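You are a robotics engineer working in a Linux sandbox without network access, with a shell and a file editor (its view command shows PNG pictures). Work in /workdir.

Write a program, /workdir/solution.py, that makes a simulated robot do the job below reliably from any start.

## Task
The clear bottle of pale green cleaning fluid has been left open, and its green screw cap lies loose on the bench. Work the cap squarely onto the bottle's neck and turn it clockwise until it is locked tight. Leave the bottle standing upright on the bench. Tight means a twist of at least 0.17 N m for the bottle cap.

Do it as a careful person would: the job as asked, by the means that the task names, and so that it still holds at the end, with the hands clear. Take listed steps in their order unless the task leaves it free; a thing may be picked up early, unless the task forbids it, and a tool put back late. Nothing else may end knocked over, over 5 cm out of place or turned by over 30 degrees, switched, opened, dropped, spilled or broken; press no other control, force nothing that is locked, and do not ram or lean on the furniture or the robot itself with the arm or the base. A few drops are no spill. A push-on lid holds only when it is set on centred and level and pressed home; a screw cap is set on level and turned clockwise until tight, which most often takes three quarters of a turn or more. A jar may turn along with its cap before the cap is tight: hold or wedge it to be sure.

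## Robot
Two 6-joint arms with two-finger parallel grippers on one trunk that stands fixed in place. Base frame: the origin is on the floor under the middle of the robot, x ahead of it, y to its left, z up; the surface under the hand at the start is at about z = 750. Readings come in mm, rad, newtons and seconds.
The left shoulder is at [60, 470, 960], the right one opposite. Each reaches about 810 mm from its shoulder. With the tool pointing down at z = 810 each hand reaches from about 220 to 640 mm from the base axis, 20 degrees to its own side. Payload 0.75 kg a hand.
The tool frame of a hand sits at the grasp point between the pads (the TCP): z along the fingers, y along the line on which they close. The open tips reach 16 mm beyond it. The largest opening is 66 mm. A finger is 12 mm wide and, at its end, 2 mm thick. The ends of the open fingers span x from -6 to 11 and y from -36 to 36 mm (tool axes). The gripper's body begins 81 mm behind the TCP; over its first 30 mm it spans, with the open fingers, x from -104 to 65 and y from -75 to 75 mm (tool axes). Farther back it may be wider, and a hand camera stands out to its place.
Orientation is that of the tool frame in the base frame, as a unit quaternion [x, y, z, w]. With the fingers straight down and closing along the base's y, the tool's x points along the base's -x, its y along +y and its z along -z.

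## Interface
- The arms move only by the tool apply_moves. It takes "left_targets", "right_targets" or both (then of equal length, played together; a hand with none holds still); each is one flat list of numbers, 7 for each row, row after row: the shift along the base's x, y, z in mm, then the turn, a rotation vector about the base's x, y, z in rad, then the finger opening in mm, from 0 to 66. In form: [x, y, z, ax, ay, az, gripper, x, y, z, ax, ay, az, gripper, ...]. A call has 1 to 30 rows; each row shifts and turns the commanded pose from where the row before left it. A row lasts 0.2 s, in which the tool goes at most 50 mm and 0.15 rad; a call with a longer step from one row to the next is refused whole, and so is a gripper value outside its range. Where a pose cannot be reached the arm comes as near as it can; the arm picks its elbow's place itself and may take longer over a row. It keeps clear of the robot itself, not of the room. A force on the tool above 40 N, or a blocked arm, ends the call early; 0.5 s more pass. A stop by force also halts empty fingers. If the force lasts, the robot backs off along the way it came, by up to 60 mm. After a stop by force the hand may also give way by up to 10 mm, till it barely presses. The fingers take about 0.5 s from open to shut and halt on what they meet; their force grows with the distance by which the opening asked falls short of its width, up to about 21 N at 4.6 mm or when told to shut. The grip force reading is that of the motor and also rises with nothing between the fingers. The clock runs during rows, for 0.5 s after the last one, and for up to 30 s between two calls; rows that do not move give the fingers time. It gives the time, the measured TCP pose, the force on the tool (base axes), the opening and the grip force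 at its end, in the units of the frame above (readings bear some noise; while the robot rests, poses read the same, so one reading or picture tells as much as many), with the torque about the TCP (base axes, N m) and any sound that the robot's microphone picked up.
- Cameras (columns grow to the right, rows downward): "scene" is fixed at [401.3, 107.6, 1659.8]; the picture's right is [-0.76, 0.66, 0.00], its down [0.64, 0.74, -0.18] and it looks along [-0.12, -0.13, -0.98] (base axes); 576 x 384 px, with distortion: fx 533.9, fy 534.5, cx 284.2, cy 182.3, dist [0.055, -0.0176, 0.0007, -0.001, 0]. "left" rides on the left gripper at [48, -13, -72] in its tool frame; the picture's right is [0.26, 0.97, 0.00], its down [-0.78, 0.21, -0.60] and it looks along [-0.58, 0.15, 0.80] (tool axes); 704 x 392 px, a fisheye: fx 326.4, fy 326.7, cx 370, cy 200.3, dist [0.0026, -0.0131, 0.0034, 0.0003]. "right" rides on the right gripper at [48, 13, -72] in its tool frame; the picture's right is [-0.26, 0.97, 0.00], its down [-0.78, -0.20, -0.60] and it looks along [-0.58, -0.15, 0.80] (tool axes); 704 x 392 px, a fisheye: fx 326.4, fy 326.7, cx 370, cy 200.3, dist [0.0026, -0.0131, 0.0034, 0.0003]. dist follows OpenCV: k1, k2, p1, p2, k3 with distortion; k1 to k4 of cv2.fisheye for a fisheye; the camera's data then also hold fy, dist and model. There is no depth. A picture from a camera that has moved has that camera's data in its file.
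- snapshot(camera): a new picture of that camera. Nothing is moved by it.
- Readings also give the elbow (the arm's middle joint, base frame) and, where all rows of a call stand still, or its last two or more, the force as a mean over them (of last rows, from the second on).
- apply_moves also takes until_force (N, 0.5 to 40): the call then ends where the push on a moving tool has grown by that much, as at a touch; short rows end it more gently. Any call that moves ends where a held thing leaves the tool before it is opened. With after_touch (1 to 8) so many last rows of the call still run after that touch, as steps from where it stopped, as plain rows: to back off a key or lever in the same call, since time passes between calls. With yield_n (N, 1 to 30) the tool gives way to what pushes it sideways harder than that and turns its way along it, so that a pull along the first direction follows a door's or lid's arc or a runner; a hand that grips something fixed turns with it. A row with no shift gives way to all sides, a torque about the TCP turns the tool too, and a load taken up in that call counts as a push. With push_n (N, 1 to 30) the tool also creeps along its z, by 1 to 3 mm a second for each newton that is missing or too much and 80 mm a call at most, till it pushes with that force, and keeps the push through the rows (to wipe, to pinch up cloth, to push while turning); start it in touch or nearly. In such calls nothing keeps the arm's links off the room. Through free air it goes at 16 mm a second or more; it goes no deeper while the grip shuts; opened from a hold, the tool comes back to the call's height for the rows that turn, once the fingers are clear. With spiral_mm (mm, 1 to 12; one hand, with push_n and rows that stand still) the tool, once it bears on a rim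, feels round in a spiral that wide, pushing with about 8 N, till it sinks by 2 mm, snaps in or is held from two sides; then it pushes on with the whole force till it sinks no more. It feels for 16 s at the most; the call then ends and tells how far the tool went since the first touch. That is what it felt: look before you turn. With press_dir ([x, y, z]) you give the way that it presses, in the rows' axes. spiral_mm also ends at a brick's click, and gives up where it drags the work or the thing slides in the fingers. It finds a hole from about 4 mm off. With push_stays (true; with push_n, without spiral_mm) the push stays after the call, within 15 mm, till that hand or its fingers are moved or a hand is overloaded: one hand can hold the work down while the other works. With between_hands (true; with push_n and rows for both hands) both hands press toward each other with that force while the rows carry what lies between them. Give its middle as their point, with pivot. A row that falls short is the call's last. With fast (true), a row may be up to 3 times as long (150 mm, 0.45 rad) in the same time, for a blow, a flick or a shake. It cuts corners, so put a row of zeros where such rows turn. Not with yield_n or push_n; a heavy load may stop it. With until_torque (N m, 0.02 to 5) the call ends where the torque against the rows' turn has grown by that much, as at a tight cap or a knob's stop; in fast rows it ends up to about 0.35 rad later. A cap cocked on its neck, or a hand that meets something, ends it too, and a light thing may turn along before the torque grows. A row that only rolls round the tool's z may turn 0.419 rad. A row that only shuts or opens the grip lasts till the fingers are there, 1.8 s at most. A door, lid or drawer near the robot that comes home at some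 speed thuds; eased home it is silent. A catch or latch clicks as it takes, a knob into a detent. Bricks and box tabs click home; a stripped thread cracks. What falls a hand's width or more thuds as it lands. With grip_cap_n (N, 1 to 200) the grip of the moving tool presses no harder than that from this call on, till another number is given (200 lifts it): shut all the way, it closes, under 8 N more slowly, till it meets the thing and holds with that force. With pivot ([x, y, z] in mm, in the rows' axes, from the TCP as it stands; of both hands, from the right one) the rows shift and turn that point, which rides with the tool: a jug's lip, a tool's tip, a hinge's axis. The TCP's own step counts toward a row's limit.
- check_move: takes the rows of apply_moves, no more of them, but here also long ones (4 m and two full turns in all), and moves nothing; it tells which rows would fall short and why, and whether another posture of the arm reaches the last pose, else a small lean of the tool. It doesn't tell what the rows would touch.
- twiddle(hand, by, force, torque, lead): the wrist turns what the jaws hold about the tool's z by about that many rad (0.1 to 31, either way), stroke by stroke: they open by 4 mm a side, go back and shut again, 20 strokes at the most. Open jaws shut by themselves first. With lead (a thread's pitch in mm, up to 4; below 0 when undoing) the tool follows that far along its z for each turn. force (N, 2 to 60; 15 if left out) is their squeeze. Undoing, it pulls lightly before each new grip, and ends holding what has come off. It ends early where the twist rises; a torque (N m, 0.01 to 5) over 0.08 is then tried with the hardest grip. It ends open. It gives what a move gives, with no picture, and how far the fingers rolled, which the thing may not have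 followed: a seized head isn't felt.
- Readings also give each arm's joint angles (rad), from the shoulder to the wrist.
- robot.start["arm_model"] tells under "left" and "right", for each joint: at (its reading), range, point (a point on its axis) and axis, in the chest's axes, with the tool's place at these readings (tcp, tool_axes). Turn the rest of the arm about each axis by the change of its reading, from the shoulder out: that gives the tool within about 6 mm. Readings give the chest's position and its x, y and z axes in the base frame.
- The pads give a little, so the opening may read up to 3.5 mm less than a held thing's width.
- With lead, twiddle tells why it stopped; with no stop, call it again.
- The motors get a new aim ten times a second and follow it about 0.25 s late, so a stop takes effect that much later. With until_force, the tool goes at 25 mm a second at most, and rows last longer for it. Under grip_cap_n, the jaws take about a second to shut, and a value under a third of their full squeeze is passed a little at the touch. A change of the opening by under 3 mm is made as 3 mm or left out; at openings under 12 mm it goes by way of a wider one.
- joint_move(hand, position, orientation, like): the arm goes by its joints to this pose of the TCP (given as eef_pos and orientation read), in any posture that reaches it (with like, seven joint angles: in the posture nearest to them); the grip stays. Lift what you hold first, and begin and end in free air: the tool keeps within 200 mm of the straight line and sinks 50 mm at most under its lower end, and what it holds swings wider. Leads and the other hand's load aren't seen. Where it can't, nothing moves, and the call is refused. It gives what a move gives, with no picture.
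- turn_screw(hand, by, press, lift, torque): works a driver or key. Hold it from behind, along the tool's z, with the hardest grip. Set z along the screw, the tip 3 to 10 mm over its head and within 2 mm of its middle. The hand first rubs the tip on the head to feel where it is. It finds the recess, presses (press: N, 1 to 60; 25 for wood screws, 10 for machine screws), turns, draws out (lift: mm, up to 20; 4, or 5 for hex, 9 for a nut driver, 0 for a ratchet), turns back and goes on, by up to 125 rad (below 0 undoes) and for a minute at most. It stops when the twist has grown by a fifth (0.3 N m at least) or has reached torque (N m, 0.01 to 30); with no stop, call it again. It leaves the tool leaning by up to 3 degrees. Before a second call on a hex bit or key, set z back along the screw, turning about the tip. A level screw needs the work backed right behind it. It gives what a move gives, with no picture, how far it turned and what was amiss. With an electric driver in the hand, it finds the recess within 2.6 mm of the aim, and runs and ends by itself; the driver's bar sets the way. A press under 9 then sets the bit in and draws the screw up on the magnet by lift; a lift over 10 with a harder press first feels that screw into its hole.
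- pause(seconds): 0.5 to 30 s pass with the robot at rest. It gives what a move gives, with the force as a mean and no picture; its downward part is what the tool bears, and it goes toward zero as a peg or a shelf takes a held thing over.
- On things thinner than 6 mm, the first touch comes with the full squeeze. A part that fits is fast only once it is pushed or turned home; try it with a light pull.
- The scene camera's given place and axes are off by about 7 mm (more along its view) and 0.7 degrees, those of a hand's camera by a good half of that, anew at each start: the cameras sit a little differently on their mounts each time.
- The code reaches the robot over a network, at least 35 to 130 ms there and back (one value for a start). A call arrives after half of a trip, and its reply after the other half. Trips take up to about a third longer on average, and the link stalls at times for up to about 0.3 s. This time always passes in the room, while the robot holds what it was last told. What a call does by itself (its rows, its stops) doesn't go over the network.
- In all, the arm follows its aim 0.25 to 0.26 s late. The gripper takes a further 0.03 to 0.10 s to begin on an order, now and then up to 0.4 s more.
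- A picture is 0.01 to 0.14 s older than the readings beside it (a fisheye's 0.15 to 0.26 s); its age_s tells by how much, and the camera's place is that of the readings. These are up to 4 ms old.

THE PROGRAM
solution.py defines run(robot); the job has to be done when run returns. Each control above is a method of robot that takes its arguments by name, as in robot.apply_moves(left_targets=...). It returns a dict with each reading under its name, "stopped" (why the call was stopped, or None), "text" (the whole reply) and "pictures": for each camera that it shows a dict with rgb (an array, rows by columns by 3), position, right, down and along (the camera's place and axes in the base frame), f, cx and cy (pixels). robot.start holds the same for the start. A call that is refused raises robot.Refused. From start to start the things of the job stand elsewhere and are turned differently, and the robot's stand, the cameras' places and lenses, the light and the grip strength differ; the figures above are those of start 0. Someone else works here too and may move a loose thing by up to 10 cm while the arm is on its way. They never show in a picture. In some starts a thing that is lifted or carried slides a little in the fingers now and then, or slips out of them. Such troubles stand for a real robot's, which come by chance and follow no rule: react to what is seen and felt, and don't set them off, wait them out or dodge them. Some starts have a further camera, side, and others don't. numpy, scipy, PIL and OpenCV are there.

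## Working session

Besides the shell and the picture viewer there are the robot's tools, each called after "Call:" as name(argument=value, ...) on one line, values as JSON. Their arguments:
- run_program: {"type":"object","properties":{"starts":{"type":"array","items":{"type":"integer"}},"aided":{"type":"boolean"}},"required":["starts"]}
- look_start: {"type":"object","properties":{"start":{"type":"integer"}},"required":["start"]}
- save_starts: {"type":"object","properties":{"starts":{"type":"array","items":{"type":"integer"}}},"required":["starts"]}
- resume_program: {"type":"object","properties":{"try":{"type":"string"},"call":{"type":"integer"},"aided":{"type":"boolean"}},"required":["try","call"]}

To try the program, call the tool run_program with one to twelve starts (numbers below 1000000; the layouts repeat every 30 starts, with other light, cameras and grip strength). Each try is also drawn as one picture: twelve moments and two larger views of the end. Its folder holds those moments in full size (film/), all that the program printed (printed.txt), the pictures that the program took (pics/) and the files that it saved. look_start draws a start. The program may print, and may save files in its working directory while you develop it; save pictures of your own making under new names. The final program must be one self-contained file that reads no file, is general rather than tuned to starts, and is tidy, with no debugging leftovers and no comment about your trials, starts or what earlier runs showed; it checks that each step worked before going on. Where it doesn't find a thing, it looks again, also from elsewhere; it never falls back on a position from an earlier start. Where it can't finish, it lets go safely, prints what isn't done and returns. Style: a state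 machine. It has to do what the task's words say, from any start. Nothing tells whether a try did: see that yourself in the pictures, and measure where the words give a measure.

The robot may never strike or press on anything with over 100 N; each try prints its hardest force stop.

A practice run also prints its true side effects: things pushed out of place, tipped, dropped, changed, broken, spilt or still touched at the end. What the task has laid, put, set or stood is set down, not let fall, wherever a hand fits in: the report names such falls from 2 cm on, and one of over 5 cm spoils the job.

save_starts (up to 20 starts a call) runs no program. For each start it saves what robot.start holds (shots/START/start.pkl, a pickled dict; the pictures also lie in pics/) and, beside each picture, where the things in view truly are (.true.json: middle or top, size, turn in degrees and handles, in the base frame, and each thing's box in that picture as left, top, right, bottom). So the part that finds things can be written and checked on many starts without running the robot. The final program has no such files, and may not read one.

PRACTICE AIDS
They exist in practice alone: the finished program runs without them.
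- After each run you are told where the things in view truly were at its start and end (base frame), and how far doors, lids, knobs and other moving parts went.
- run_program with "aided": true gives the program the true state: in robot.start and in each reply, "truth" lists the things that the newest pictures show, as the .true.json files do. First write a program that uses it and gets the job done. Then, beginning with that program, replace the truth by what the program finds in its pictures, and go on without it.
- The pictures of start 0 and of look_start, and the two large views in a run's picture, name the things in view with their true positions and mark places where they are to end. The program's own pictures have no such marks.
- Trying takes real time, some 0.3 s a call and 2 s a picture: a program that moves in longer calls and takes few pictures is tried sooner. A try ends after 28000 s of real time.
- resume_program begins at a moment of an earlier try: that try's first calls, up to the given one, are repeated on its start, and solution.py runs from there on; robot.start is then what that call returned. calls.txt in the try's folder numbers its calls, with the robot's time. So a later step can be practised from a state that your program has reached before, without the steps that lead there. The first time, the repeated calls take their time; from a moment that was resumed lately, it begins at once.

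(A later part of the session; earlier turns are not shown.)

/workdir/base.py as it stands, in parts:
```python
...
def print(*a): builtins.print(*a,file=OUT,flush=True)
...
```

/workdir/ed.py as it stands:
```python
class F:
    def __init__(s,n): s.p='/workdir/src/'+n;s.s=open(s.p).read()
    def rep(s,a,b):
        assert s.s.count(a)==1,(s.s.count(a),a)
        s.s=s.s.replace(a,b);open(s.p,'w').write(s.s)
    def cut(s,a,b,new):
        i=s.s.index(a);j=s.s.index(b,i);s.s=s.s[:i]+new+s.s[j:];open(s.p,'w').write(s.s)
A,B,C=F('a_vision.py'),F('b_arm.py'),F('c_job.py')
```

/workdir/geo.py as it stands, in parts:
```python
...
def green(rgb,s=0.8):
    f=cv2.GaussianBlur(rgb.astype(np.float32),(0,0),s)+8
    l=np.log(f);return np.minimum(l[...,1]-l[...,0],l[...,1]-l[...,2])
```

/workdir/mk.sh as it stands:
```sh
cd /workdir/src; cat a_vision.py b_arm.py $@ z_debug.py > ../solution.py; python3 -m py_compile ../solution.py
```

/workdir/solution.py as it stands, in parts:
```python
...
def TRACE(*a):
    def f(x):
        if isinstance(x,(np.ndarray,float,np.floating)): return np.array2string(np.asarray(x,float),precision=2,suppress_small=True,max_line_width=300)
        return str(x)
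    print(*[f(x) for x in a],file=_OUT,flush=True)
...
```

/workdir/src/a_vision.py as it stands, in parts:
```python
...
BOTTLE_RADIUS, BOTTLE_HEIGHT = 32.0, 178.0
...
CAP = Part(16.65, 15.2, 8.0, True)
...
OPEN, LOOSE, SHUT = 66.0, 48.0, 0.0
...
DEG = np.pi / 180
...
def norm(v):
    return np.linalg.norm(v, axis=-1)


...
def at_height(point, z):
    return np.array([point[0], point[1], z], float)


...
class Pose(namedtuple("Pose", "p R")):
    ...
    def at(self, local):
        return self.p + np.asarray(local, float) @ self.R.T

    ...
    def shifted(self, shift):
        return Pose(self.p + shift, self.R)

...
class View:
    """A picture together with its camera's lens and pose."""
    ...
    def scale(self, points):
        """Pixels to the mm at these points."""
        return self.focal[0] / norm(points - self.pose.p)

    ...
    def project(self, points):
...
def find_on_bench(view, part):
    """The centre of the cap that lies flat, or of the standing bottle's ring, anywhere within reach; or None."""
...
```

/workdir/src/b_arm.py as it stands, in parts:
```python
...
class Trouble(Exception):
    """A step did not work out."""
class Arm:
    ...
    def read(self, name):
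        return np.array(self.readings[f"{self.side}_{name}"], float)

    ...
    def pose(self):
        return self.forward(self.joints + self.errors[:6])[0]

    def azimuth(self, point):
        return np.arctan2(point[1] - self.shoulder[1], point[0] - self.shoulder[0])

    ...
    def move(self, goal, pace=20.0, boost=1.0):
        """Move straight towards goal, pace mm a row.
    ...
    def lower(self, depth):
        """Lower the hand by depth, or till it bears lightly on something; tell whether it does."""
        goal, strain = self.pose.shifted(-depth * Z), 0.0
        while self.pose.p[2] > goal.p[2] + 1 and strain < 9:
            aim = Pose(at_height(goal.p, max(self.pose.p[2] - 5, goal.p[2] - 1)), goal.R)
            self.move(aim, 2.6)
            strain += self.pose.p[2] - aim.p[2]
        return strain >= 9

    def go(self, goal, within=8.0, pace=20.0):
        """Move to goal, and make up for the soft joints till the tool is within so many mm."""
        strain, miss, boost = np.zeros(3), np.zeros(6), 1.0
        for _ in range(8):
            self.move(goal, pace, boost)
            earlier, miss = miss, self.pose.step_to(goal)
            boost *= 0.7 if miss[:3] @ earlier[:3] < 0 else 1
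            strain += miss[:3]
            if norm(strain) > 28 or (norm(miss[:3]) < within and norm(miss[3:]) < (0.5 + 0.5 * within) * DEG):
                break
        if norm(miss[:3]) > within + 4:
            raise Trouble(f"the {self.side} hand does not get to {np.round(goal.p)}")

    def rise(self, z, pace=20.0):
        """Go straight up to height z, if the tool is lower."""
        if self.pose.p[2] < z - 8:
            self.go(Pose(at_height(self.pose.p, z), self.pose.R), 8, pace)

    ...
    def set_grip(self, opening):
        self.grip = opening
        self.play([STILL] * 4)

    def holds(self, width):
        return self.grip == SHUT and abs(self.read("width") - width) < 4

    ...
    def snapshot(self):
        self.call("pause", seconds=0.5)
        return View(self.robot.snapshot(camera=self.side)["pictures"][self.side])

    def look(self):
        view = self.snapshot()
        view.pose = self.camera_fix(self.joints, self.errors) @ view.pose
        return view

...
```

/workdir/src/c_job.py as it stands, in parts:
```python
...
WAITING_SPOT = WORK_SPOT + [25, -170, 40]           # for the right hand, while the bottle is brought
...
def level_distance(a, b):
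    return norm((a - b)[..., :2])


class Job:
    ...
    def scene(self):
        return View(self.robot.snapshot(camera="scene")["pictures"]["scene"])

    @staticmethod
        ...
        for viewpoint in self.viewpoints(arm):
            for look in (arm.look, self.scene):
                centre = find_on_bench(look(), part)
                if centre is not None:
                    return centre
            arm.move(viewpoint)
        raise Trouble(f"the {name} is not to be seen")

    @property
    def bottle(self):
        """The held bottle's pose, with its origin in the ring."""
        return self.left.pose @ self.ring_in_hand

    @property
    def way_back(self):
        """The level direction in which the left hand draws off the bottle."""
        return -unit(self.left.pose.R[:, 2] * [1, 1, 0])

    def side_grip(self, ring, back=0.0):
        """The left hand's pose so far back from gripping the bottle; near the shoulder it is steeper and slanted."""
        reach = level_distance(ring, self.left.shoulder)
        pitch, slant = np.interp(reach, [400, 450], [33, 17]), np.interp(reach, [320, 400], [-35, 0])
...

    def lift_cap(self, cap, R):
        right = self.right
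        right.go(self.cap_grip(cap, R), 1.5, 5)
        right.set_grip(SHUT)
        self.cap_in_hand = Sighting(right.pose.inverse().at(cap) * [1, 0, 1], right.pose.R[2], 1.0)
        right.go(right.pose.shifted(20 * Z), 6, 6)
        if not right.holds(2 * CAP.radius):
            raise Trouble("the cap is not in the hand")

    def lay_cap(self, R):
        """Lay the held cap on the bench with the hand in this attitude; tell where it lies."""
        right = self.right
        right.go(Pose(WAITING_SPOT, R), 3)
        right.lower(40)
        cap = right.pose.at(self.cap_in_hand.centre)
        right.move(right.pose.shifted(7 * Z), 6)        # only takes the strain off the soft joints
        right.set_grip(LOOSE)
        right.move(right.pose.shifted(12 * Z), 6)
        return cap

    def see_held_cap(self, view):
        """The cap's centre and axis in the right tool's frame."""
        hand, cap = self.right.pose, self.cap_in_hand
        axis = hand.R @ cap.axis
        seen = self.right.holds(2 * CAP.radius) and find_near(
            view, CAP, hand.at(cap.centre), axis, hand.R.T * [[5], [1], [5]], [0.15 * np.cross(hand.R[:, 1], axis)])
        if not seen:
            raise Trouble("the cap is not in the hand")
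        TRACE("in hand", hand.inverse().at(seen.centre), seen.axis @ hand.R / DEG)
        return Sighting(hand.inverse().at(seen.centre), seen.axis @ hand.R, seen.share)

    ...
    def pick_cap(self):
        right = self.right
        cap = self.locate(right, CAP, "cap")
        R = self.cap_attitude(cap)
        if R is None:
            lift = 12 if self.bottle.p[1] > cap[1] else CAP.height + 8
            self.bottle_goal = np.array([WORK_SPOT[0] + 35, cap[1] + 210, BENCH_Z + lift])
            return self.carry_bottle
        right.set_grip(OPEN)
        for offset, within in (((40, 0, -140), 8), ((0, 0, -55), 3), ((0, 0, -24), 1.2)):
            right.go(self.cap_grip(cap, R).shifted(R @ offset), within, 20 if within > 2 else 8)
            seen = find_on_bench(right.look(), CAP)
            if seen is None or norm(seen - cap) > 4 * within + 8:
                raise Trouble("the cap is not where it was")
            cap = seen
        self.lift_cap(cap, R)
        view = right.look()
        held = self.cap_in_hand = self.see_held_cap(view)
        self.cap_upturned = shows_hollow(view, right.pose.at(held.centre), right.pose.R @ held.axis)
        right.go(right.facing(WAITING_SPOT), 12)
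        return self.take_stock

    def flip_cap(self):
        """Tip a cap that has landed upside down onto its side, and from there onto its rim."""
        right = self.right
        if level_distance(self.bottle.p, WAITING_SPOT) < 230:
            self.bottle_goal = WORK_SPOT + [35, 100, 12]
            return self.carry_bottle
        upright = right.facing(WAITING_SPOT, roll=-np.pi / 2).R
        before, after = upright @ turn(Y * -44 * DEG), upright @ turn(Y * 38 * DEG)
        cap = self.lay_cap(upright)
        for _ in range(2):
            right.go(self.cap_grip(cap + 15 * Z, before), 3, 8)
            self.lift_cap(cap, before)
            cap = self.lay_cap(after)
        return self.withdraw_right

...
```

```bash
cd /workdir && python3 - <<'E'
from ed import *
B.rep('''    def azimuth(self, point):''','''    @property
    def bears(self):
        """Whether the hand is pushed up by more than the joints' friction explains."""
        return self.read("wrist_force")[2] > 15

    def azimuth(self, point):''')
B.rep('''or till it bears lightly on something; tell whether it does."""''','''or till it bears lightly on something."""''')
B.rep("and strain < 9:","and strain < 9 and not self.bears:")
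B.rep("        return strain >= 9\n","")
B.rep('''            if norm(strain) > 28 or (norm(miss[:3]) < within and norm(miss[3:]) < (0.5 + 0.5 * within) * DEG):
''','''            arrived = norm(miss[:3]) < within and norm(miss[3:]) < (0.5 + 0.5 * within) * DEG
            if arrived or self.bears or norm(strain) > 28:
''')
C.cut('''        cap = right.pose.at(self.cap_in_hand.centre)
        right.move(right.pose.shifted(7''','''    def see_held_cap''','''        level = right.pose.at(self.cap_in_hand.centre)[2]
        right.move(right.pose.shifted(7 * Z), 6)        # only takes the strain off the soft joints
        cap = at_height(right.pose.at(self.cap_in_hand.centre), level)
        right.set_grip(OPEN)
        right.move(right.pose.shifted(12 * Z), 6)
        return cap

''')
C.rep('''        cap = self.lay_cap(upright)
''','''        self.lay_cap(upright)
        right.rise(WAITING_SPOT[2], 8)
        cap = self.see_cap_again(right.pose.p, 20)
''')
C.rep('''            seen = find_on_bench(right.look(), CAP)
            if seen is None or norm(seen - cap) > 4 * within + 8:
                raise Trouble("the cap is not where it was")
            cap = seen
''','''            cap = self.see_cap_again(cap, 4 * within + 8)
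''')
C.rep('''    def lift_cap(self, cap, R):''','''    def see_cap_again(self, cap, within):
        seen = find_on_bench(self.right.look(), CAP)
        if seen is None or level_distance(seen, cap) > within:
            raise Trouble("the cap is not where it was")
        return seen

    def lift_cap(self, cap, R):''')
C.rep('''        return View(self.robot.snapshot(camera="scene")["pictures"]["scene"])
''','''        """The fixed camera's view, less the held bottle's green neck, which would pass for the cap in it."""
        view = View(self.robot.snapshot(camera="scene")["pictures"]["scene"])
        if self.left.holds(2 * BOTTLE_RADIUS):
            pixels = np.indices(view.green.shape[::-1]).T
            view.green[norm(pixels - view.project(self.bottle.p)) < BOTTLE_RADIUS * view.scale(self.bottle.p)] = 0
        return view
''')
E
cat > mkfinal.py <<'E'
import re
s=''.join(open('/workdir/src/'+n).read() for n in('a_vision.py','b_arm.py','c_job.py'))
s=''.join(l for l in s.splitlines(True) if 'TRACE(' not in l)
s=re.sub(r'\n+(# -{20,} \w+\n)',r'\n\n\n\1',s)
open('/workdir/solution.py','w').write(s);compile(s,'s','exec')
print(len(s.splitlines()),[(i+1,len(l)) for i,l in enumerate(s.splitlines()) if len(l)>120])
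names=re.findall(r'[A-Za-z_]\w*',s)
import collections;c=collections.Counter(names)
print('once:',[n for n in set(re.findall(r'def (\w+)',s)+re.findall(r'\b[A-Z][A-Z_]+\b',s)) if c[n]==1])
E
python3 mkfinal.py; python3 -c "
import numpy as np;p=np.indices((3,5)[::-1]).T;print(p.shape,p[1,4])"; sh mk.sh c_job.py
```

```text
1017 [(234, 122), (943, 121)]
once: ['__matmul__', 'RANSAC']
(3, 5, 2) [4 1]
```

Call:
run_program(starts=[100,101,102,104,105,106,107,108,109,110,111,112])

```text
start 100: the program ran to its end; ended at 281 s after 188 calls; force stops 0; side effects: none; picture: runs/023_start100/film.png
truly, at the start (base frame, mm): cleaning fluid bottle middle [435.0, 100.0, 839.0], turned -113.0 degrees; fan rotor middle [547.0, 359.0, 1156.0], turned to -0.2 degrees (shut 0.0, open 360.0); fan dial middle [516.0, 431.0, 951.0], turned to 0.0 degrees (shut 0.0, open 120.0); tilting fan head middle [547.0, 389.0, 1157.0], turned to -0.0 degrees (shut 0.0, open 30.0); table fan middle [551.0, 424.0, 935.0], turned -90.0 degrees; bottle cap middle [420.0, -100.0, 758.0], turned -90.0 degrees; speaker module middle [649.0, 156.0, 800.0], turned -85.0 degrees; opened phone middle [697.0, 180.0, 800.0], turned -85.0 degrees; logic board middle [707.0, 172.0, 799.0], turned -85.0 degrees; opened phone middle [709.0, 177.0, 793.0], turned -82.0 degrees; mobile phone middle [710.0, 174.0, 786.0], turned -88.0 degrees; lamp switch middle [716.0, 251.0, 768.0], turned to 12.0 degrees (shut -12.0, open 12.0); inline switch middle [716.0, 251.0, 761.0], turned -78.0 degrees
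truly, at the end (base frame, mm): cleaning fluid bottle middle [380.0, -68.0, 839.0], turned -129.0 degrees; bottle cap middle [380.0, -68.0, 923.0], turned 10.0 degrees; speaker module middle [649.0, 156.0, 800.0], turned -85.0 degrees; speaker module middle [642.0, -127.0, 789.0], turned -88.0 degrees; opened phone middle [692.0, -106.0, 789.0], turned -88.0 degrees; opened phone middle [697.0, 180.0, 800.0], turned -85.0 degrees; logic board middle [707.0, 172.0, 799.0], turned -85.0 degrees; logic board middle [702.0, -114.0, 788.0], turned -88.0 degrees; opened phone middle [709.0, 177.0, 793.0], turned -82.0 degrees; mobile phone middle [710.0, 174.0, 786.0], turned -88.0 degrees; tweezer arm middle [709.0, -236.0, 792.0], turned to 3.2 degrees (shut 0.0, open 3.0); curved tweezers middle [718.0, -239.0, 787.0], turned -5.0 degrees
truly, parts that move: fan rotor turns from 0 (shut) to 360 (open) degrees: -0.2 at the start, -0.2 to -0.2 on the way, -0.2 at the end; fan dial turns from 0 (shut) to 120 (open) degrees: 0 at the start, 0 to 0 on the way, 0 at the end; tilting fan head turns from 0 (shut) to 30 (open) degrees: -0 at the start, -0 to -0 on the way, -0 at the end; lamp switch turns from -12 (shut) to 12 (open) degrees: 12 at the start, 12 to 12 on the way, 12 at the end; tweezer arm turns from 0 (shut) to 3 (open) degrees: 3.2 at the start, 3.2 to 3.2 on the way, 3.2 at the end; left folding leg turns from 0 (shut) to 102 (open) degrees: 0.1 at the start, 0.1 to 0.1 on the way, 0.1 at the end; right folding leg turns from 0 (shut) to 102 (open) degrees: 0.1 at the start, 0.1 to 0.1 on the way, 0.1 at the end
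Done: the cap is tight after 274 degrees, at 0.39 N m.

start 101: the program ran to its end; ended at 376 s after 244 calls; force stops 0; side effects: none; picture: runs/023_start101/film.png
truly, at the start (base frame, mm): cleaning fluid bottle middle [418.0, 149.0, 839.0], turned -117.0 degrees; bottle cap middle [420.0, 0.0, 758.0], turned -90.0 degrees; fan rotor middle [547.0, 459.0, 1156.0], turned to -0.2 degrees (shut 0.0, open 360.0); tilting fan head middle [547.0, 489.0, 1157.0], turned to -0.0 degrees (shut 0.0, open 30.0); fan dial middle [516.0, 531.0, 951.0], turned to 0.0 degrees (shut 0.0, open 120.0); speaker module middle [642.0, -27.0, 789.0], turned -88.0 degrees; opened phone middle [692.0, -6.0, 789.0], turned -88.0 degrees; logic board middle [702.0, -14.0, 788.0], turned -88.0 degrees; tweezer arm middle [709.0, -136.0, 792.0], turned to 3.2 degrees (shut 0.0, open 3.0); curved tweezers middle [719.0, -139.0, 787.0], turned -5.0 degrees
truly, at the end (base frame, mm): cleaning fluid bottle middle [370.0, -77.0, 839.0], turned -134.0 degrees; bottle cap middle [370.0, -77.0, 923.0], turned -58.0 degrees; speaker module middle [642.0, -27.0, 789.0], turned -88.0 degrees; opened phone middle [692.0, -6.0, 789.0], turned -88.0 degrees; logic board middle [702.0, -14.0, 788.0], turned -88.0 degrees; speaker module middle [649.0, 256.0, 800.0], turned -85.0 degrees; speaker module middle [662.0, 251.0, 793.0], turned -82.0 degrees; curved tweezers middle [719.0, -139.0, 787.0], turned -5.0 degrees; tweezer arm middle [709.0, -136.0, 792.0], turned to 3.2 degrees (shut 0.0, open 3.0); rear camera middle [753.0, -24.0, 789.0], turned -88.0 degrees; repair mat middle [750.0, 0.0, 786.0], turned -88.0 degrees
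truly, parts that move: fan rotor turns from 0 (shut) to 360 (open) degrees: -0.2 at the start, -0.2 to -0.2 on the way, -0.2 at the end; tilting fan head turns from 0 (shut) to 30 (open) degrees: -0 at the start, -0 to -0 on the way, -0 at the end; fan dial turns from 0 (shut) to 120 (open) degrees: 0 at the start, 0 to 0 on the way, 0 at the end; tweezer arm turns from 0 (shut) to 3 (open) degrees: 3.2 at the start, 3.2 to 3.2 on the way, 3.2 at the end; lamp switch turns from -12 (shut) to 12 (open) degrees: 12 at the start, 12 to 12 on the way, 12 at the end; left folding leg turns from 0 (shut) to 102 (open) degrees: 0.1 at the start, 0.1 to 0.1 on the way, 0.1 at the end; right folding leg turns from 0 (shut) to 102 (open) degrees: 0.1 at the start, 0.1 to 0.1 on the way, 0.1 at the end; cross screwdriver swivel turns from 0 (shut) to 360 (open) degrees: -1.6 at the start, -1.6 to -1.6 on the way, -1.6 at the end
screw_cap: the cap is not tight yet
Done: the cap is tight after 332 degrees, at 0.28 N m.

start 102: the program ran to its end; ended at 346 s after 221 calls; force stops 0; side effects: none; picture: runs/023_start102/film.png
truly, at the start (base frame, mm): cleaning fluid bottle middle [329.0, 180.0, 839.0], turned -71.0 degrees; fan rotor middle [497.0, 459.0, 1156.0], turned to -0.2 degrees (shut 0.0, open 360.0); tilting fan head middle [497.0, 489.0, 1157.0], turned to -0.0 degrees (shut 0.0, open 30.0); bottle cap middle [370.0, 0.0, 758.0], turned -90.0 degrees; speaker module middle [592.0, -27.0, 789.0], turned -88.0 degrees; opened phone middle [642.0, -6.0, 789.0], turned -88.0 degrees; logic board middle [652.0, -14.0, 788.0], turned -88.0 degrees
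truly, at the end (base frame, mm): cleaning fluid bottle middle [380.0, -64.0, 839.0], turned -78.0 degrees; bottle cap middle [380.0, -64.0, 923.0], turned 13.0 degrees; speaker module middle [592.0, -27.0, 789.0], turned -88.0 degrees; opened phone middle [642.0, -6.0, 789.0], turned -88.0 degrees; logic board middle [652.0, -14.0, 788.0], turned -88.0 degrees; curved tweezers middle [669.0, -139.0, 787.0], turned -5.0 degrees; tweezer arm middle [659.0, -136.0, 792.0], turned to 3.2 degrees (shut 0.0, open 3.0); rear camera middle [703.0, -24.0, 789.0], turned -88.0 degrees; repair mat middle [700.0, 0.0, 786.0], turned -88.0 degrees; opened phone middle [647.0, 280.0, 800.0], turned -85.0 degrees; connector plate middle [725.0, 58.0, 786.0], turned -87.0 degrees; lap desk middle [717.0, 28.0, 766.0], turned -90.0 degrees; logic board middle [657.0, 272.0, 799.0], turned -85.0 degrees; opened phone middle [659.0, 277.0, 793.0], turned -82.0 degrees; mobile phone middle [660.0, 274.0, 786.0], turned -88.0 degrees; left folding leg middle [718.0, 143.0, 760.0], turned to 0.1 degrees (shut 0.0, open 102.0)
truly, parts that move: fan rotor turns from 0 (shut) to 360 (open) degrees: -0.2 at the start, -0.2 to -0.2 on the way, -0.2 at the end; tilting fan head turns from 0 (shut) to 30 (open) degrees: -0 at the start, -0 to -0 on the way, -0 at the end; tweezer arm turns from 0 (shut) to 3 (open) degrees: 3.2 at the start, 3.2 to 3.2 on the way, 3.2 at the end; cross screwdriver swivel turns from 0 (shut) to 360 (open) degrees: -1.6 at the start, -1.6 to -1.6 on the way, -1.6 at the end; fan dial turns from 0 (shut) to 120 (open) degrees: 0 at the start, 0 to 0 on the way, 0 at the end; three-point screwdriver swivel turns from 0 (shut) to 360 (open) degrees: 0 at the start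, 0 to 0 on the way, 0 at the end; flat screwdriver swivel turns from 0 (shut) to 360 (open) degrees: 0 at the start, 0 to 0 on the way, 0 at the end; lamp switch turns from -12 (shut) to 12 (open) degrees: 12 at the start, 12 to 12 on the way, 12 at the end
Done: the cap is tight after 298 degrees, at 0.46 N m.

start 104: the program ran to its end; ended at 321 s after 202 calls; force stops 0; side effects: none; picture: runs/023_start104/film.png
truly, at the start (base frame, mm): cleaning fluid bottle middle [344.0, 152.0, 839.0], turned 74.0 degrees; fan rotor middle [547.0, 459.0, 1156.0], turned to -0.2 degrees (shut 0.0, open 360.0); bottle cap middle [420.0, 0.0, 758.0], turned -90.0 degrees; tilting fan head middle [547.0, 489.0, 1157.0], turned to -0.0 degrees (shut 0.0, open 30.0); speaker module middle [642.0, -27.0, 789.0], turned -88.0 degrees; speaker module middle [649.0, 256.0, 800.0], turned -85.0 degrees; table fan middle [551.0, 524.0, 935.0], turned -90.0 degrees; opened phone middle [692.0, -6.0, 789.0], turned -88.0 degrees; opened phone middle [697.0, 280.0, 800.0], turned -85.0 degrees; logic board middle [702.0, -14.0, 788.0], turned -88.0 degrees; logic board middle [707.0, 272.0, 799.0], turned -85.0 degrees; opened phone middle [709.0, 277.0, 793.0], turned -82.0 degrees; tweezer arm middle [709.0, -136.0, 792.0], turned to 3.2 degrees (shut 0.0, open 3.0); mobile phone middle [710.0, 274.0, 786.0], turned -88.0 degrees; curved tweezers middle [719.0, -139.0, 787.0], turned -5.0 degrees
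truly, at the end (base frame, mm): cleaning fluid bottle middle [384.0, -62.0, 839.0], turned 59.0 degrees; bottle cap middle [384.0, -62.0, 923.0], turned -5.0 degrees; speaker module middle [642.0, -27.0, 789.0], turned -88.0 degrees; opened phone middle [692.0, -6.0, 789.0], turned -88.0 degrees; logic board middle [702.0, -14.0, 788.0], turned -88.0 degrees; curved tweezers middle [719.0, -139.0, 787.0], turned -5.0 degrees; tweezer arm middle [709.0, -136.0, 792.0], turned to 3.2 degrees (shut 0.0, open 3.0); repair mat middle [750.0, 0.0, 786.0], turned -88.0 degrees; opened phone middle [697.0, 280.0, 800.0], turned -85.0 degrees; logic board middle [707.0, 272.0, 799.0], turned -85.0 degrees
truly, parts that move: fan rotor turns from 0 (shut) to 360 (open) degrees: -0.2 at the start, -0.2 to -0.2 on the way, -0.2 at the end; tilting fan head turns from 0 (shut) to 30 (open) degrees: -0 at the start, -0 to -0 on the way, -0 at the end; tweezer arm turns from 0 (shut) to 3 (open) degrees: 3.2 at the start, 3.2 to 3.2 on the way, 3.2 at the end; fan dial turns from 0 (shut) to 120 (open) degrees: 0 at the start, 0 to 0 on the way, 0 at the end; cross screwdriver swivel turns from 0 (shut) to 360 (open) degrees: -1.6 at the start, -1.6 to -1.6 on the way, -1.6 at the end; lamp switch turns from -12 (shut) to 12 (open) degrees: 12 at the start, 12 to 12 on the way, 12 at the end; left folding leg turns from 0 (shut) to 102 (open) degrees: 0.1 at the start, 0.1 to 0.1 on the way, 0.1 at the end; flat screwdriver swivel turns from 0 (shut) to 360 (open) degrees: 0 at the start, 0 to 0 on the way, 0 at the end
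Done: the cap is tight after 277 degrees, at 0.43 N m.

start 105: the program ran to its end; ended at 350 s after 217 calls; force stops 0; side effects: none; picture: runs/023_start105/film.png
truly, at the start (base frame, mm): cleaning fluid bottle middle [354.0, 177.0, 839.0], turned -35.0 degrees; bottle cap middle [420.0, 0.0, 758.0], turned -90.0 degrees; fan rotor middle [547.0, 459.0, 1156.0], turned to -0.2 degrees (shut 0.0, open 360.0); tilting fan head middle [547.0, 489.0, 1157.0], turned to -0.0 degrees (shut 0.0, open 30.0); speaker module middle [642.0, -27.0, 789.0], turned -88.0 degrees; opened phone middle [692.0, -6.0, 789.0], turned -88.0 degrees; logic board middle [702.0, -14.0, 788.0], turned -88.0 degrees; table fan middle [551.0, 524.0, 935.0], turned -90.0 degrees; tweezer arm middle [709.0, -136.0, 792.0], turned to 3.2 degrees (shut 0.0, open 3.0); speaker module middle [649.0, 256.0, 800.0], turned -85.0 degrees
truly, at the end (base frame, mm): cleaning fluid bottle middle [392.0, -72.0, 839.0], turned -47.0 degrees; bottle cap middle [392.0, -72.0, 923.0], turned -113.0 degrees; speaker module middle [642.0, -27.0, 789.0], turned -88.0 degrees; opened phone middle [692.0, -6.0, 789.0], turned -88.0 degrees; logic board middle [702.0, -14.0, 788.0], turned -88.0 degrees; speaker module middle [649.0, 256.0, 800.0], turned -85.0 degrees; curved tweezers middle [719.0, -139.0, 787.0], turned -5.0 degrees; tweezer arm middle [709.0, -136.0, 792.0], turned to 3.2 degrees (shut 0.0, open 3.0); repair mat middle [750.0, 0.0, 786.0], turned -88.0 degrees; opened phone middle [697.0, 280.0, 800.0], turned -85.0 degrees; logic board middle [707.0, 272.0, 799.0], turned -85.0 degrees; lap desk middle [767.0, 28.0, 766.0], turned -90.0 degrees
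truly, parts that move: fan rotor turns from 0 (shut) to 360 (open) degrees: -0.2 at the start, -0.2 to -0.2 on the way, -0.2 at the end; tilting fan head turns from 0 (shut) to 30 (open) degrees: -0 at the start, -0 to -0 on the way, -0 at the end; tweezer arm turns from 0 (shut) to 3 (open) degrees: 3.2 at the start, 3.2 to 3.2 on the way, 3.2 at the end; fan dial turns from 0 (shut) to 120 (open) degrees: 0 at the start, 0 to 0 on the way, 0 at the end; cross screwdriver swivel turns from 0 (shut) to 360 (open) degrees: -1.6 at the start, -1.6 to -1.6 on the way, -1.6 at the end; lamp switch turns from -12 (shut) to 12 (open) degrees: 12 at the start, 12 to 12 on the way, 12 at the end; left folding leg turns from 0 (shut) to 102 (open) degrees: 0.1 at the start, 0.1 to 0.1 on the way, 0.1 at the end; right folding leg turns from 0 (shut) to 102 (open) degrees: 0.1 at the start, 0.1 to 0.1 on the way, 0.1 at the end
screw_cap: the cap is not tight yet
Done: the cap is tight after 382 degrees, at 0.42 N m.

start 106: the program ran to its end; ended at 303 s after 193 calls; force stops 0; side effects: none; picture: runs/023_start106/film.png
truly, at the start (base frame, mm): cleaning fluid bottle middle [347.0, 70.0, 839.0], turned -117.0 degrees; bottle cap middle [420.0, -100.0, 758.0], turned -90.0 degrees; fan rotor middle [547.0, 360.0, 1156.0], turned to -0.2 degrees (shut 0.0, open 360.0); tilting fan head middle [547.0, 389.0, 1157.0], turned to -0.0 degrees (shut 0.0, open 30.0); fan dial middle [516.0, 431.0, 951.0], turned to 0.0 degrees (shut 0.0, open 120.0)
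truly, at the end (base frame, mm): cleaning fluid bottle middle [368.0, -74.0, 839.0], turned -127.0 degrees; bottle cap middle [368.0, -74.0, 923.0], turned -8.0 degrees; speaker module middle [649.0, 156.0, 800.0], turned -85.0 degrees; speaker module middle [642.0, -127.0, 789.0], turned -88.0 degrees; opened phone middle [692.0, -106.0, 789.0], turned -88.0 degrees; opened phone middle [697.0, 180.0, 800.0], turned -85.0 degrees; logic board middle [702.0, -114.0, 788.0], turned -88.0 degrees; logic board middle [707.0, 173.0, 799.0], turned -85.0 degrees; opened phone middle [709.0, 178.0, 793.0], turned -81.0 degrees; tweezer arm middle [709.0, -236.0, 792.0], turned to 3.2 degrees (shut 0.0, open 3.0); mobile phone middle [710.0, 174.0, 786.0], turned -88.0 degrees
truly, parts that move: fan rotor turns from 0 (shut) to 360 (open) degrees: -0.2 at the start, -0.2 to -0.2 on the way, -0.2 at the end; tilting fan head turns from 0 (shut) to 30 (open) degrees: -0 at the start, -0 to -0 on the way, -0 at the end; fan dial turns from 0 (shut) to 120 (open) degrees: 0 at the start, 0 to 0 on the way, 0 at the end; tweezer arm turns from 0 (shut) to 3 (open) degrees: 3.2 at the start, 3.2 to 3.2 on the way, 3.2 at the end; lamp switch turns from -12 (shut) to 12 (open) degrees: 12 at the start, 12 to 12 on the way, 12 at the end; left folding leg turns from 0 (shut) to 102 (open) degrees: 0.1 at the start, 0.1 to 0.1 on the way, 0.1 at the end; right folding leg turns from 0 (shut) to 102 (open) degrees: 0.1 at the start, 0.1 to 0.1 on the way, 0.1 at the end; cross screwdriver swivel turns from 0 (shut) to 360 (open) degrees: -1.6 at the start, -1.6 to -1.6 on the way, -1.6 at the end
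Done: the cap is tight after 291 degrees, at 0.41 N m.

start 107: the program ran to its end; ended at 378 s after 240 calls; force stops 0; side effects: none; picture: runs/023_start107/film.png
truly, at the start (base frame, mm): cleaning fluid bottle middle [498.0, 143.0, 839.0], turned -134.0 degrees; bottle cap middle [420.0, -50.0, 758.0], turned -90.0 degrees; fan rotor middle [547.0, 409.0, 1156.0], turned to -0.2 degrees (shut 0.0, open 360.0); tilting fan head middle [547.0, 439.0, 1157.0], turned to -0.0 degrees (shut 0.0, open 30.0); fan dial middle [516.0, 481.0, 951.0], turned to 0.0 degrees (shut 0.0, open 120.0); speaker module middle [642.0, -77.0, 789.0], turned -88.0 degrees; table fan middle [551.0, 474.0, 935.0], turned -90.0 degrees; speaker module middle [649.0, 206.0, 800.0], turned -85.0 degrees; opened phone middle [692.0, -56.0, 789.0], turned -88.0 degrees; logic board middle [702.0, -64.0, 788.0], turned -88.0 degrees; opened phone middle [697.0, 230.0, 800.0], turned -85.0 degrees; logic board middle [707.0, 222.0, 799.0], turned -85.0 degrees
truly, at the end (base frame, mm): cleaning fluid bottle middle [381.0, -68.0, 839.0], turned -159.0 degrees; bottle cap middle [381.0, -68.0, 923.0], turned 12.0 degrees; speaker module middle [642.0, -77.0, 789.0], turned -88.0 degrees; speaker module middle [649.0, 206.0, 800.0], turned -85.0 degrees; opened phone middle [692.0, -56.0, 789.0], turned -88.0 degrees; logic board middle [702.0, -64.0, 788.0], turned -88.0 degrees; opened phone middle [697.0, 230.0, 800.0], turned -85.0 degrees; logic board middle [707.0, 222.0, 799.0], turned -85.0 degrees; tweezer arm middle [709.0, -186.0, 792.0], turned to 3.2 degrees (shut 0.0, open 3.0); opened phone middle [709.0, 227.0, 793.0], turned -82.0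 degrees; curved tweezers middle [718.0, -189.0, 787.0], turned -5.0 degrees; mobile phone middle [710.0, 224.0, 786.0], turned -88.0 degrees; repair mat middle [750.0, -50.0, 786.0], turned -88.0 degrees
truly, parts that move: fan rotor turns from 0 (shut) to 360 (open) degrees: -0.2 at the start, -0.2 to -0.2 on the way, -0.2 at the end; tilting fan head turns from 0 (shut) to 30 (open) degrees: -0 at the start, -0 to -0 on the way, -0 at the end; fan dial turns from 0 (shut) to 120 (open) degrees: 0 at the start, 0 to 0 on the way, 0 at the end; tweezer arm turns from 0 (shut) to 3 (open) degrees: 3.2 at the start, 3.2 to 3.2 on the way, 3.2 at the end; cross screwdriver swivel turns from 0 (shut) to 360 (open) degrees: -1.6 at the start, -1.6 to -1.6 on the way, -1.6 at the end; lamp switch turns from -12 (shut) to 12 (open) degrees: 12 at the start, 12 to 12 on the way, 12 at the end; lamp stem turns from -45 (shut) to 45 (open) degrees: 0 at the start, 0 to 0 on the way, 0 at the end; left folding leg turns from 0 (shut) to 102 (open) degrees: 0.1 at the start, 0.1 to 0.1 on the way, 0.1 at the end
Done: the cap is tight after 273 degrees, at 0.37 N m.

start 108: the program ran to its end; ended at 293 s after 184 calls; force stops 0; side effects: none; picture: runs/023_start108/film.png
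truly, at the start (base frame, mm): cleaning fluid bottle middle [365.0, 91.0, 839.0], turned -22.0 degrees; fan rotor middle [497.0, 409.0, 1156.0], turned to -0.2 degrees (shut 0.0, open 360.0); tilting fan head middle [497.0, 439.0, 1157.0], turned to -0.0 degrees (shut 0.0, open 30.0); speaker module middle [599.0, 206.0, 800.0], turned -85.0 degrees; bottle cap middle [370.0, -50.0, 758.0], turned -90.0 degrees; opened phone middle [647.0, 230.0, 800.0], turned -85.0 degrees; logic board middle [657.0, 222.0, 799.0], turned -85.0 degrees; table fan middle [501.0, 474.0, 935.0], turned -90.0 degrees; opened phone middle [659.0, 227.0, 793.0], turned -82.0 degrees; mobile phone middle [660.0, 224.0, 786.0], turned -88.0 degrees; inline switch middle [666.0, 301.0, 761.0], turned -78.0 degrees; ribbed parts tray middle [676.0, 288.0, 752.0], turned -90.0 degrees; speaker module middle [592.0, -77.0, 789.0], turned -88.0 degrees; opened phone middle [642.0, -56.0, 789.0], turned -88.0 degrees; speaker module middle [759.0, 194.0, 816.0], turned -89.0 degrees
truly, at the end (base frame, mm): cleaning fluid bottle middle [362.0, -77.0, 839.0], turned -36.0 degrees; bottle cap middle [362.0, -77.0, 923.0], turned 36.0 degrees; speaker module middle [592.0, -77.0, 789.0], turned -88.0 degrees; opened phone middle [642.0, -56.0, 789.0], turned -88.0 degrees; logic board middle [652.0, -64.0, 788.0], turned -88.0 degrees; tweezer arm middle [659.0, -186.0, 792.0], turned to 3.2 degrees (shut 0.0, open 3.0); curved tweezers middle [668.0, -189.0, 787.0], turned -5.0 degrees; opened phone middle [647.0, 230.0, 800.0], turned -85.0 degrees; logic board middle [657.0, 222.0, 799.0], turned -85.0 degrees; repair mat middle [700.0, -50.0, 786.0], turned -88.0 degrees; opened phone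 middle [659.0, 227.0, 793.0], turned -82.0 degrees; mobile phone middle [660.0, 224.0, 786.0], turned -88.0 degrees; rear camera middle [703.0, -74.0, 789.0], turned -88.0 degrees; connector plate middle [725.0, 8.0, 786.0], turned -87.0 degrees; lap desk middle [717.0, -22.0, 766.0], turned -90.0 degrees; left folding leg middle [718.0, 93.0, 760.0], turned to 0.1 degrees (shut 0.0, open 102.0)
truly, parts that move: fan rotor turns from 0 (shut) to 360 (open) degrees: -0.2 at the start, -0.2 to -0.2 on the way, -0.2 at the end; tilting fan head turns from 0 (shut) to 30 (open) degrees: -0 at the start, -0 to -0 on the way, -0 at the end; tweezer arm turns from 0 (shut) to 3 (open) degrees: 3.2 at the start, 3.2 to 3.2 on the way, 3.2 at the end; fan dial turns from 0 (shut) to 120 (open) degrees: 0 at the start, 0 to 0 on the way, 0 at the end; lamp switch turns from -12 (shut) to 12 (open) degrees: 12 at the start, 12 to 12 on the way, 12 at the end; left folding leg turns from 0 (shut) to 102 (open) degrees: 0.1 at the start, 0.1 to 0.1 on the way, 0.1 at the end; right folding leg turns from 0 (shut) to 102 (open) degrees: 0.1 at the start, 0.1 to 0.1 on the way, 0.1 at the end; flat screwdriver swivel turns from 0 (shut) to 360 (open) degrees: 0 at the start, 0 to 0 on the way, 0 at the end
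Done: the cap is tight after 275 degrees, at 0.31 N m.

start 109: the program ran to its end; ended at 282 s after 182 calls; force stops 0; side effects: none; picture: runs/023_start109/film.png
truly, at the start (base frame, mm): cleaning fluid bottle middle [501.0, 139.0, 839.0], turned 117.0 degrees; fan rotor middle [547.0, 409.0, 1156.0], turned to -0.2 degrees (shut 0.0, open 360.0); bottle cap middle [420.0, -50.0, 758.0], turned -90.0 degrees; tilting fan head middle [547.0, 439.0, 1157.0], turned to -0.0 degrees (shut 0.0, open 30.0)
truly, at the end (base frame, mm): cleaning fluid bottle middle [385.0, -59.0, 839.0], turned 99.0 degrees; bottle cap middle [385.0, -59.0, 923.0], turned 13.0 degrees; speaker module middle [642.0, -77.0, 789.0], turned -88.0 degrees; speaker module middle [649.0, 206.0, 800.0], turned -85.0 degrees; opened phone middle [692.0, -56.0, 789.0], turned -88.0 degrees; logic board middle [702.0, -64.0, 788.0], turned -88.0 degrees; opened phone middle [697.0, 230.0, 800.0], turned -85.0 degrees; logic board middle [707.0, 222.0, 799.0], turned -85.0 degrees; opened phone middle [709.0, 227.0, 793.0], turned -82.0 degrees; mobile phone middle [710.0, 224.0, 786.0], turned -88.0 degrees; tweezer arm middle [709.0, -186.0, 792.0], turned to 3.2 degrees (shut 0.0, open 3.0); curved tweezers middle [718.0, -189.0, 787.0], turned -5.0 degrees; repair mat middle [750.0, -50.0, 786.0], turned -88.0 degrees
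truly, parts that move: fan rotor turns from 0 (shut) to 360 (open) degrees: -0.2 at the start, -0.2 to -0.2 on the way, -0.2 at the end; tilting fan head turns from 0 (shut) to 30 (open) degrees: -0 at the start, -0 to -0 on the way, -0 at the end; tweezer arm turns from 0 (shut) to 3 (open) degrees: 3.2 at the start, 3.2 to 3.2 on the way, 3.2 at the end; fan dial turns from 0 (shut) to 120 (open) degrees: 0 at the start, 0 to 0 on the way, 0 at the end; lamp switch turns from -12 (shut) to 12 (open) degrees: 12 at the start, 12 to 12 on the way, 12 at the end; left folding leg turns from 0 (shut) to 102 (open) degrees: 0.1 at the start, 0.1 to 0.1 on the way, 0.1 at the end; right folding leg turns from 0 (shut) to 102 (open) degrees: 0.1 at the start, 0.1 to 0.1 on the way, 0.1 at the end; cross screwdriver swivel turns from 0 (shut) to 360 (open) degrees: -1.6 at the start, -1.6 to -1.6 on the way, -1.6 at the end
Done: the cap is tight after 272 degrees, at 0.41 N m.

start 110: the program ran to its end; ended at 346 s after 233 calls; force stops 0; side effects: none; picture: runs/023_start110/film.png
truly, at the start (base frame, mm): cleaning fluid bottle middle [465.0, 134.0, 839.0], turned 98.0 degrees; fan rotor middle [547.0, 459.0, 1156.0], turned to -0.2 degrees (shut 0.0, open 360.0); tilting fan head middle [547.0, 489.0, 1157.0], turned to -0.0 degrees (shut 0.0, open 30.0); fan dial middle [516.0, 531.0, 951.0], turned to 0.0 degrees (shut 0.0, open 120.0); bottle cap middle [420.0, 0.0, 758.0], turned -90.0 degrees; speaker module middle [649.0, 256.0, 800.0], turned -85.0 degrees; table fan middle [551.0, 524.0, 935.0], turned -90.0 degrees; opened phone middle [697.0, 280.0, 800.0], turned -85.0 degrees; logic board middle [707.0, 272.0, 799.0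], turned -85.0 degrees; opened phone middle [709.0, 277.0, 793.0], turned -82.0 degrees; mobile phone middle [710.0, 274.0, 786.0], turned -88.0 degrees
truly, at the end (base frame, mm): cleaning fluid bottle middle [379.0, -70.0, 839.0], turned 77.0 degrees; bottle cap middle [379.0, -70.0, 923.0], turned -2.0 degrees; speaker module middle [642.0, -27.0, 789.0], turned -88.0 degrees; opened phone middle [692.0, -6.0, 789.0], turned -88.0 degrees; logic board middle [702.0, -14.0, 788.0], turned -88.0 degrees; curved tweezers middle [719.0, -139.0, 787.0], turned -5.0 degrees; tweezer arm middle [709.0, -136.0, 792.0], turned to 3.2 degrees (shut 0.0, open 3.0); repair mat middle [750.0, 0.0, 786.0], turned -88.0 degrees
truly, parts that move: fan rotor turns from 0 (shut) to 360 (open) degrees: -0.2 at the start, -0.2 to -0.2 on the way, -0.2 at the end; tilting fan head turns from 0 (shut) to 30 (open) degrees: -0 at the start, -0 to -0 on the way, -0 at the end; fan dial turns from 0 (shut) to 120 (open) degrees: 0 at the start, 0 to 0 on the way, 0 at the end; tweezer arm turns from 0 (shut) to 3 (open) degrees: 3.2 at the start, 3.2 to 3.2 on the way, 3.2 at the end; lamp switch turns from -12 (shut) to 12 (open) degrees: 12 at the start, 12 to 12 on the way, 12 at the end; left folding leg turns from 0 (shut) to 102 (open) degrees: 0.1 at the start, 0.1 to 0.1 on the way, 0.1 at the end; right folding leg turns from 0 (shut) to 102 (open) degrees: 0.1 at the start, 0.1 to 0.1 on the way, 0.1 at the end; flat screwdriver swivel turns from 0 (shut) to 360 (open) degrees: 0 at the start, 0 to 0 on the way, 0 at the end
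Done: the cap is tight after 271 degrees, at 0.34 N m.

start 111: the program ran to its end; ended at 304 s after 198 calls; force stops 0; side effects: none; picture: runs/023_start111/film.png
truly, at the start (base frame, mm): cleaning fluid bottle middle [341.0, 149.0, 839.0], turned -47.0 degrees; bottle cap middle [370.0, 0.0, 758.0], turned -90.0 degrees; fan rotor middle [497.0, 459.0, 1156.0], turned to -0.2 degrees (shut 0.0, open 360.0); tilting fan head middle [497.0, 489.0, 1157.0], turned to -0.0 degrees (shut 0.0, open 30.0); fan dial middle [466.0, 531.0, 951.0], turned to 0.0 degrees (shut 0.0, open 120.0); speaker module middle [592.0, -27.0, 789.0], turned -88.0 degrees
truly, at the end (base frame, mm): cleaning fluid bottle middle [380.0, -70.0, 839.0], turned -45.0 degrees; bottle cap middle [380.0, -70.0, 923.0], turned 29.0 degrees; speaker module middle [592.0, -27.0, 789.0], turned -88.0 degrees; opened phone middle [642.0, -6.0, 789.0], turned -88.0 degrees; logic board middle [652.0, -14.0, 788.0], turned -88.0 degrees; curved tweezers middle [669.0, -139.0, 787.0], turned -5.0 degrees; tweezer arm middle [659.0, -136.0, 792.0], turned to 3.2 degrees (shut 0.0, open 3.0); rear camera middle [703.0, -24.0, 789.0], turned -88.0 degrees; repair mat middle [700.0, 0.0, 786.0], turned -88.0 degrees; lap desk middle [717.0, 28.0, 766.0], turned -90.0 degrees; opened phone middle [647.0, 280.0, 800.0], turned -85.0 degrees; right folding leg middle [718.0, -87.0, 760.0], turned to 0.1 degrees (shut 0.0, open 102.0); left folding leg middle [718.0, 143.0, 760.0], turned to 0.1 degrees (shut 0.0, open 102.0); opened phone middle [659.0, 277.0, 793.0], turned -82.0 degrees; mobile phone middle [660.0, 274.0, 786.0], turned -88.0 degrees; front camera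 middle [753.0, -10.0, 787.0], turned -88.0 degrees
truly, parts that move: fan rotor turns from 0 (shut) to 360 (open) degrees: -0.2 at the start, -0.2 to -0.2 on the way, -0.2 at the end; tilting fan head turns from 0 (shut) to 30 (open) degrees: -0 at the start, -0 to -0 on the way, -0 at the end; fan dial turns from 0 (shut) to 120 (open) degrees: 0 at the start, 0 to 0 on the way, 0 at the end; tweezer arm turns from 0 (shut) to 3 (open) degrees: 3.2 at the start, 3.2 to 3.2 on the way, 3.2 at the end; cross screwdriver swivel turns from 0 (shut) to 360 (open) degrees: -1.6 at the start, -1.6 to -1.6 on the way, -1.6 at the end; lamp switch turns from -12 (shut) to 12 (open) degrees: 12 at the start, 12 to 12 on the way, 12 at the end; left folding leg turns from 0 (shut) to 102 (open) degrees: 0.1 at the start, 0.1 to 0.1 on the way, 0.1 at the end; flat screwdriver swivel turns from 0 (shut) to 360 (open) degrees: 0 at the start, 0 to 0 on the way, 0 at the end
Done: the cap is tight after 289 degrees, at 0.33 N m.

start 112: the program ran to its end; ended at 276 s after 188 calls; force stops 0; side effects: none; picture: runs/023_start112/film.png
truly, at the start (base frame, mm): cleaning fluid bottle middle [310.0, 80.0, 839.0], turned 166.0 degrees; fan rotor middle [499.0, 407.0, 1157.0], turned to -0.1 degrees (shut 0.0, open 360.0); tilting fan head middle [499.0, 437.0, 1157.0], turned to 0.4 degrees (shut 0.0, open 30.0); bottle cap middle [370.0, -50.0, 758.0], turned -90.0 degrees; speaker module middle [599.0, 206.0, 800.0], turned -85.0 degrees; speaker module middle [592.0, -77.0, 789.0], turned -88.0 degrees
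truly, at the end (base frame, mm): cleaning fluid bottle middle [310.0, 80.0, 839.0], turned 166.0 degrees; bottle cap middle [370.0, -50.0, 758.0], turned -90.0 degrees; speaker module middle [599.0, 206.0, 800.0], turned -85.0 degrees; speaker module middle [592.0, -77.0, 789.0], turned -88.0 degrees; opened phone middle [647.0, 230.0, 800.0], turned -85.0 degrees; logic board middle [657.0, 222.0, 799.0], turned -85.0 degrees; tweezer arm middle [659.0, -186.0, 792.0], turned to 3.2 degrees (shut 0.0, open 3.0); curved tweezers middle [668.0, -189.0, 787.0], turned -5.0 degrees; opened phone middle [659.0, 227.0, 793.0], turned -82.0 degrees; mobile phone middle [660.0, 224.0, 786.0], turned -88.0 degrees; table fan middle [502.0, 473.0, 935.0], turned -89.0 degrees; opened phone middle [642.0, -56.0, 789.0], turned -88.0 degrees; logic board middle [652.0, -64.0, 788.0], turned -88.0 degrees; lamp switch middle [666.0, 301.0, 768.0], turned to 12.0 degrees (shut -12.0, open 12.0); inline switch middle [666.0, 301.0, 761.0], turned -78.0 degrees; ribbed parts tray middle [676.0, 288.0, 752.0], turned -90.0 degrees
truly, parts that move: fan rotor turns from 0 (shut) to 360 (open) degrees: -0.1 at the start, -0.1 to -0.1 on the way, -0.1 at the end; tilting fan head turns from 0 (shut) to 30 (open) degrees: 0.4 at the start, 0.4 to 0.4 on the way, 0.4 at the end; tweezer arm turns from 0 (shut) to 3 (open) degrees: 3.2 at the start, 3.2 to 3.2 on the way, 3.2 at the end; fan dial turns from 0 (shut) to 120 (open) degrees: 0 at the start, 0 to 0 on the way, 0 at the end; lamp switch turns from -12 (shut) to 12 (open) degrees: 12 at the start, 12 to 12 on the way, 12 at the end
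grip_bottle: the left hand does not get to [268. 129. 823.]
grip_bottle: the left hand does not get to [268. 129. 823.]
grip_bottle: the left hand does not get to [268. 129. 823.]
grip_bottle: the left hand does not get to [268. 129. 822.]
grip_bottle: the left hand does not get to [268. 129. 823.]
grip_bottle: the left hand does not get to [268. 129. 823.]
grip_bottle: the left hand does not get to [268. 129. 822.]
grip_bottle: the left hand does not get to [268. 129. 822.]
grip_bottle: the left hand does not get to [268. 129. 823.]
grip_bottle: the left hand does not get to [268. 129. 822.]
grip_bottle: the left hand does not get to [268. 129. 823.]
Not done: the cap is not on the bottle.
```

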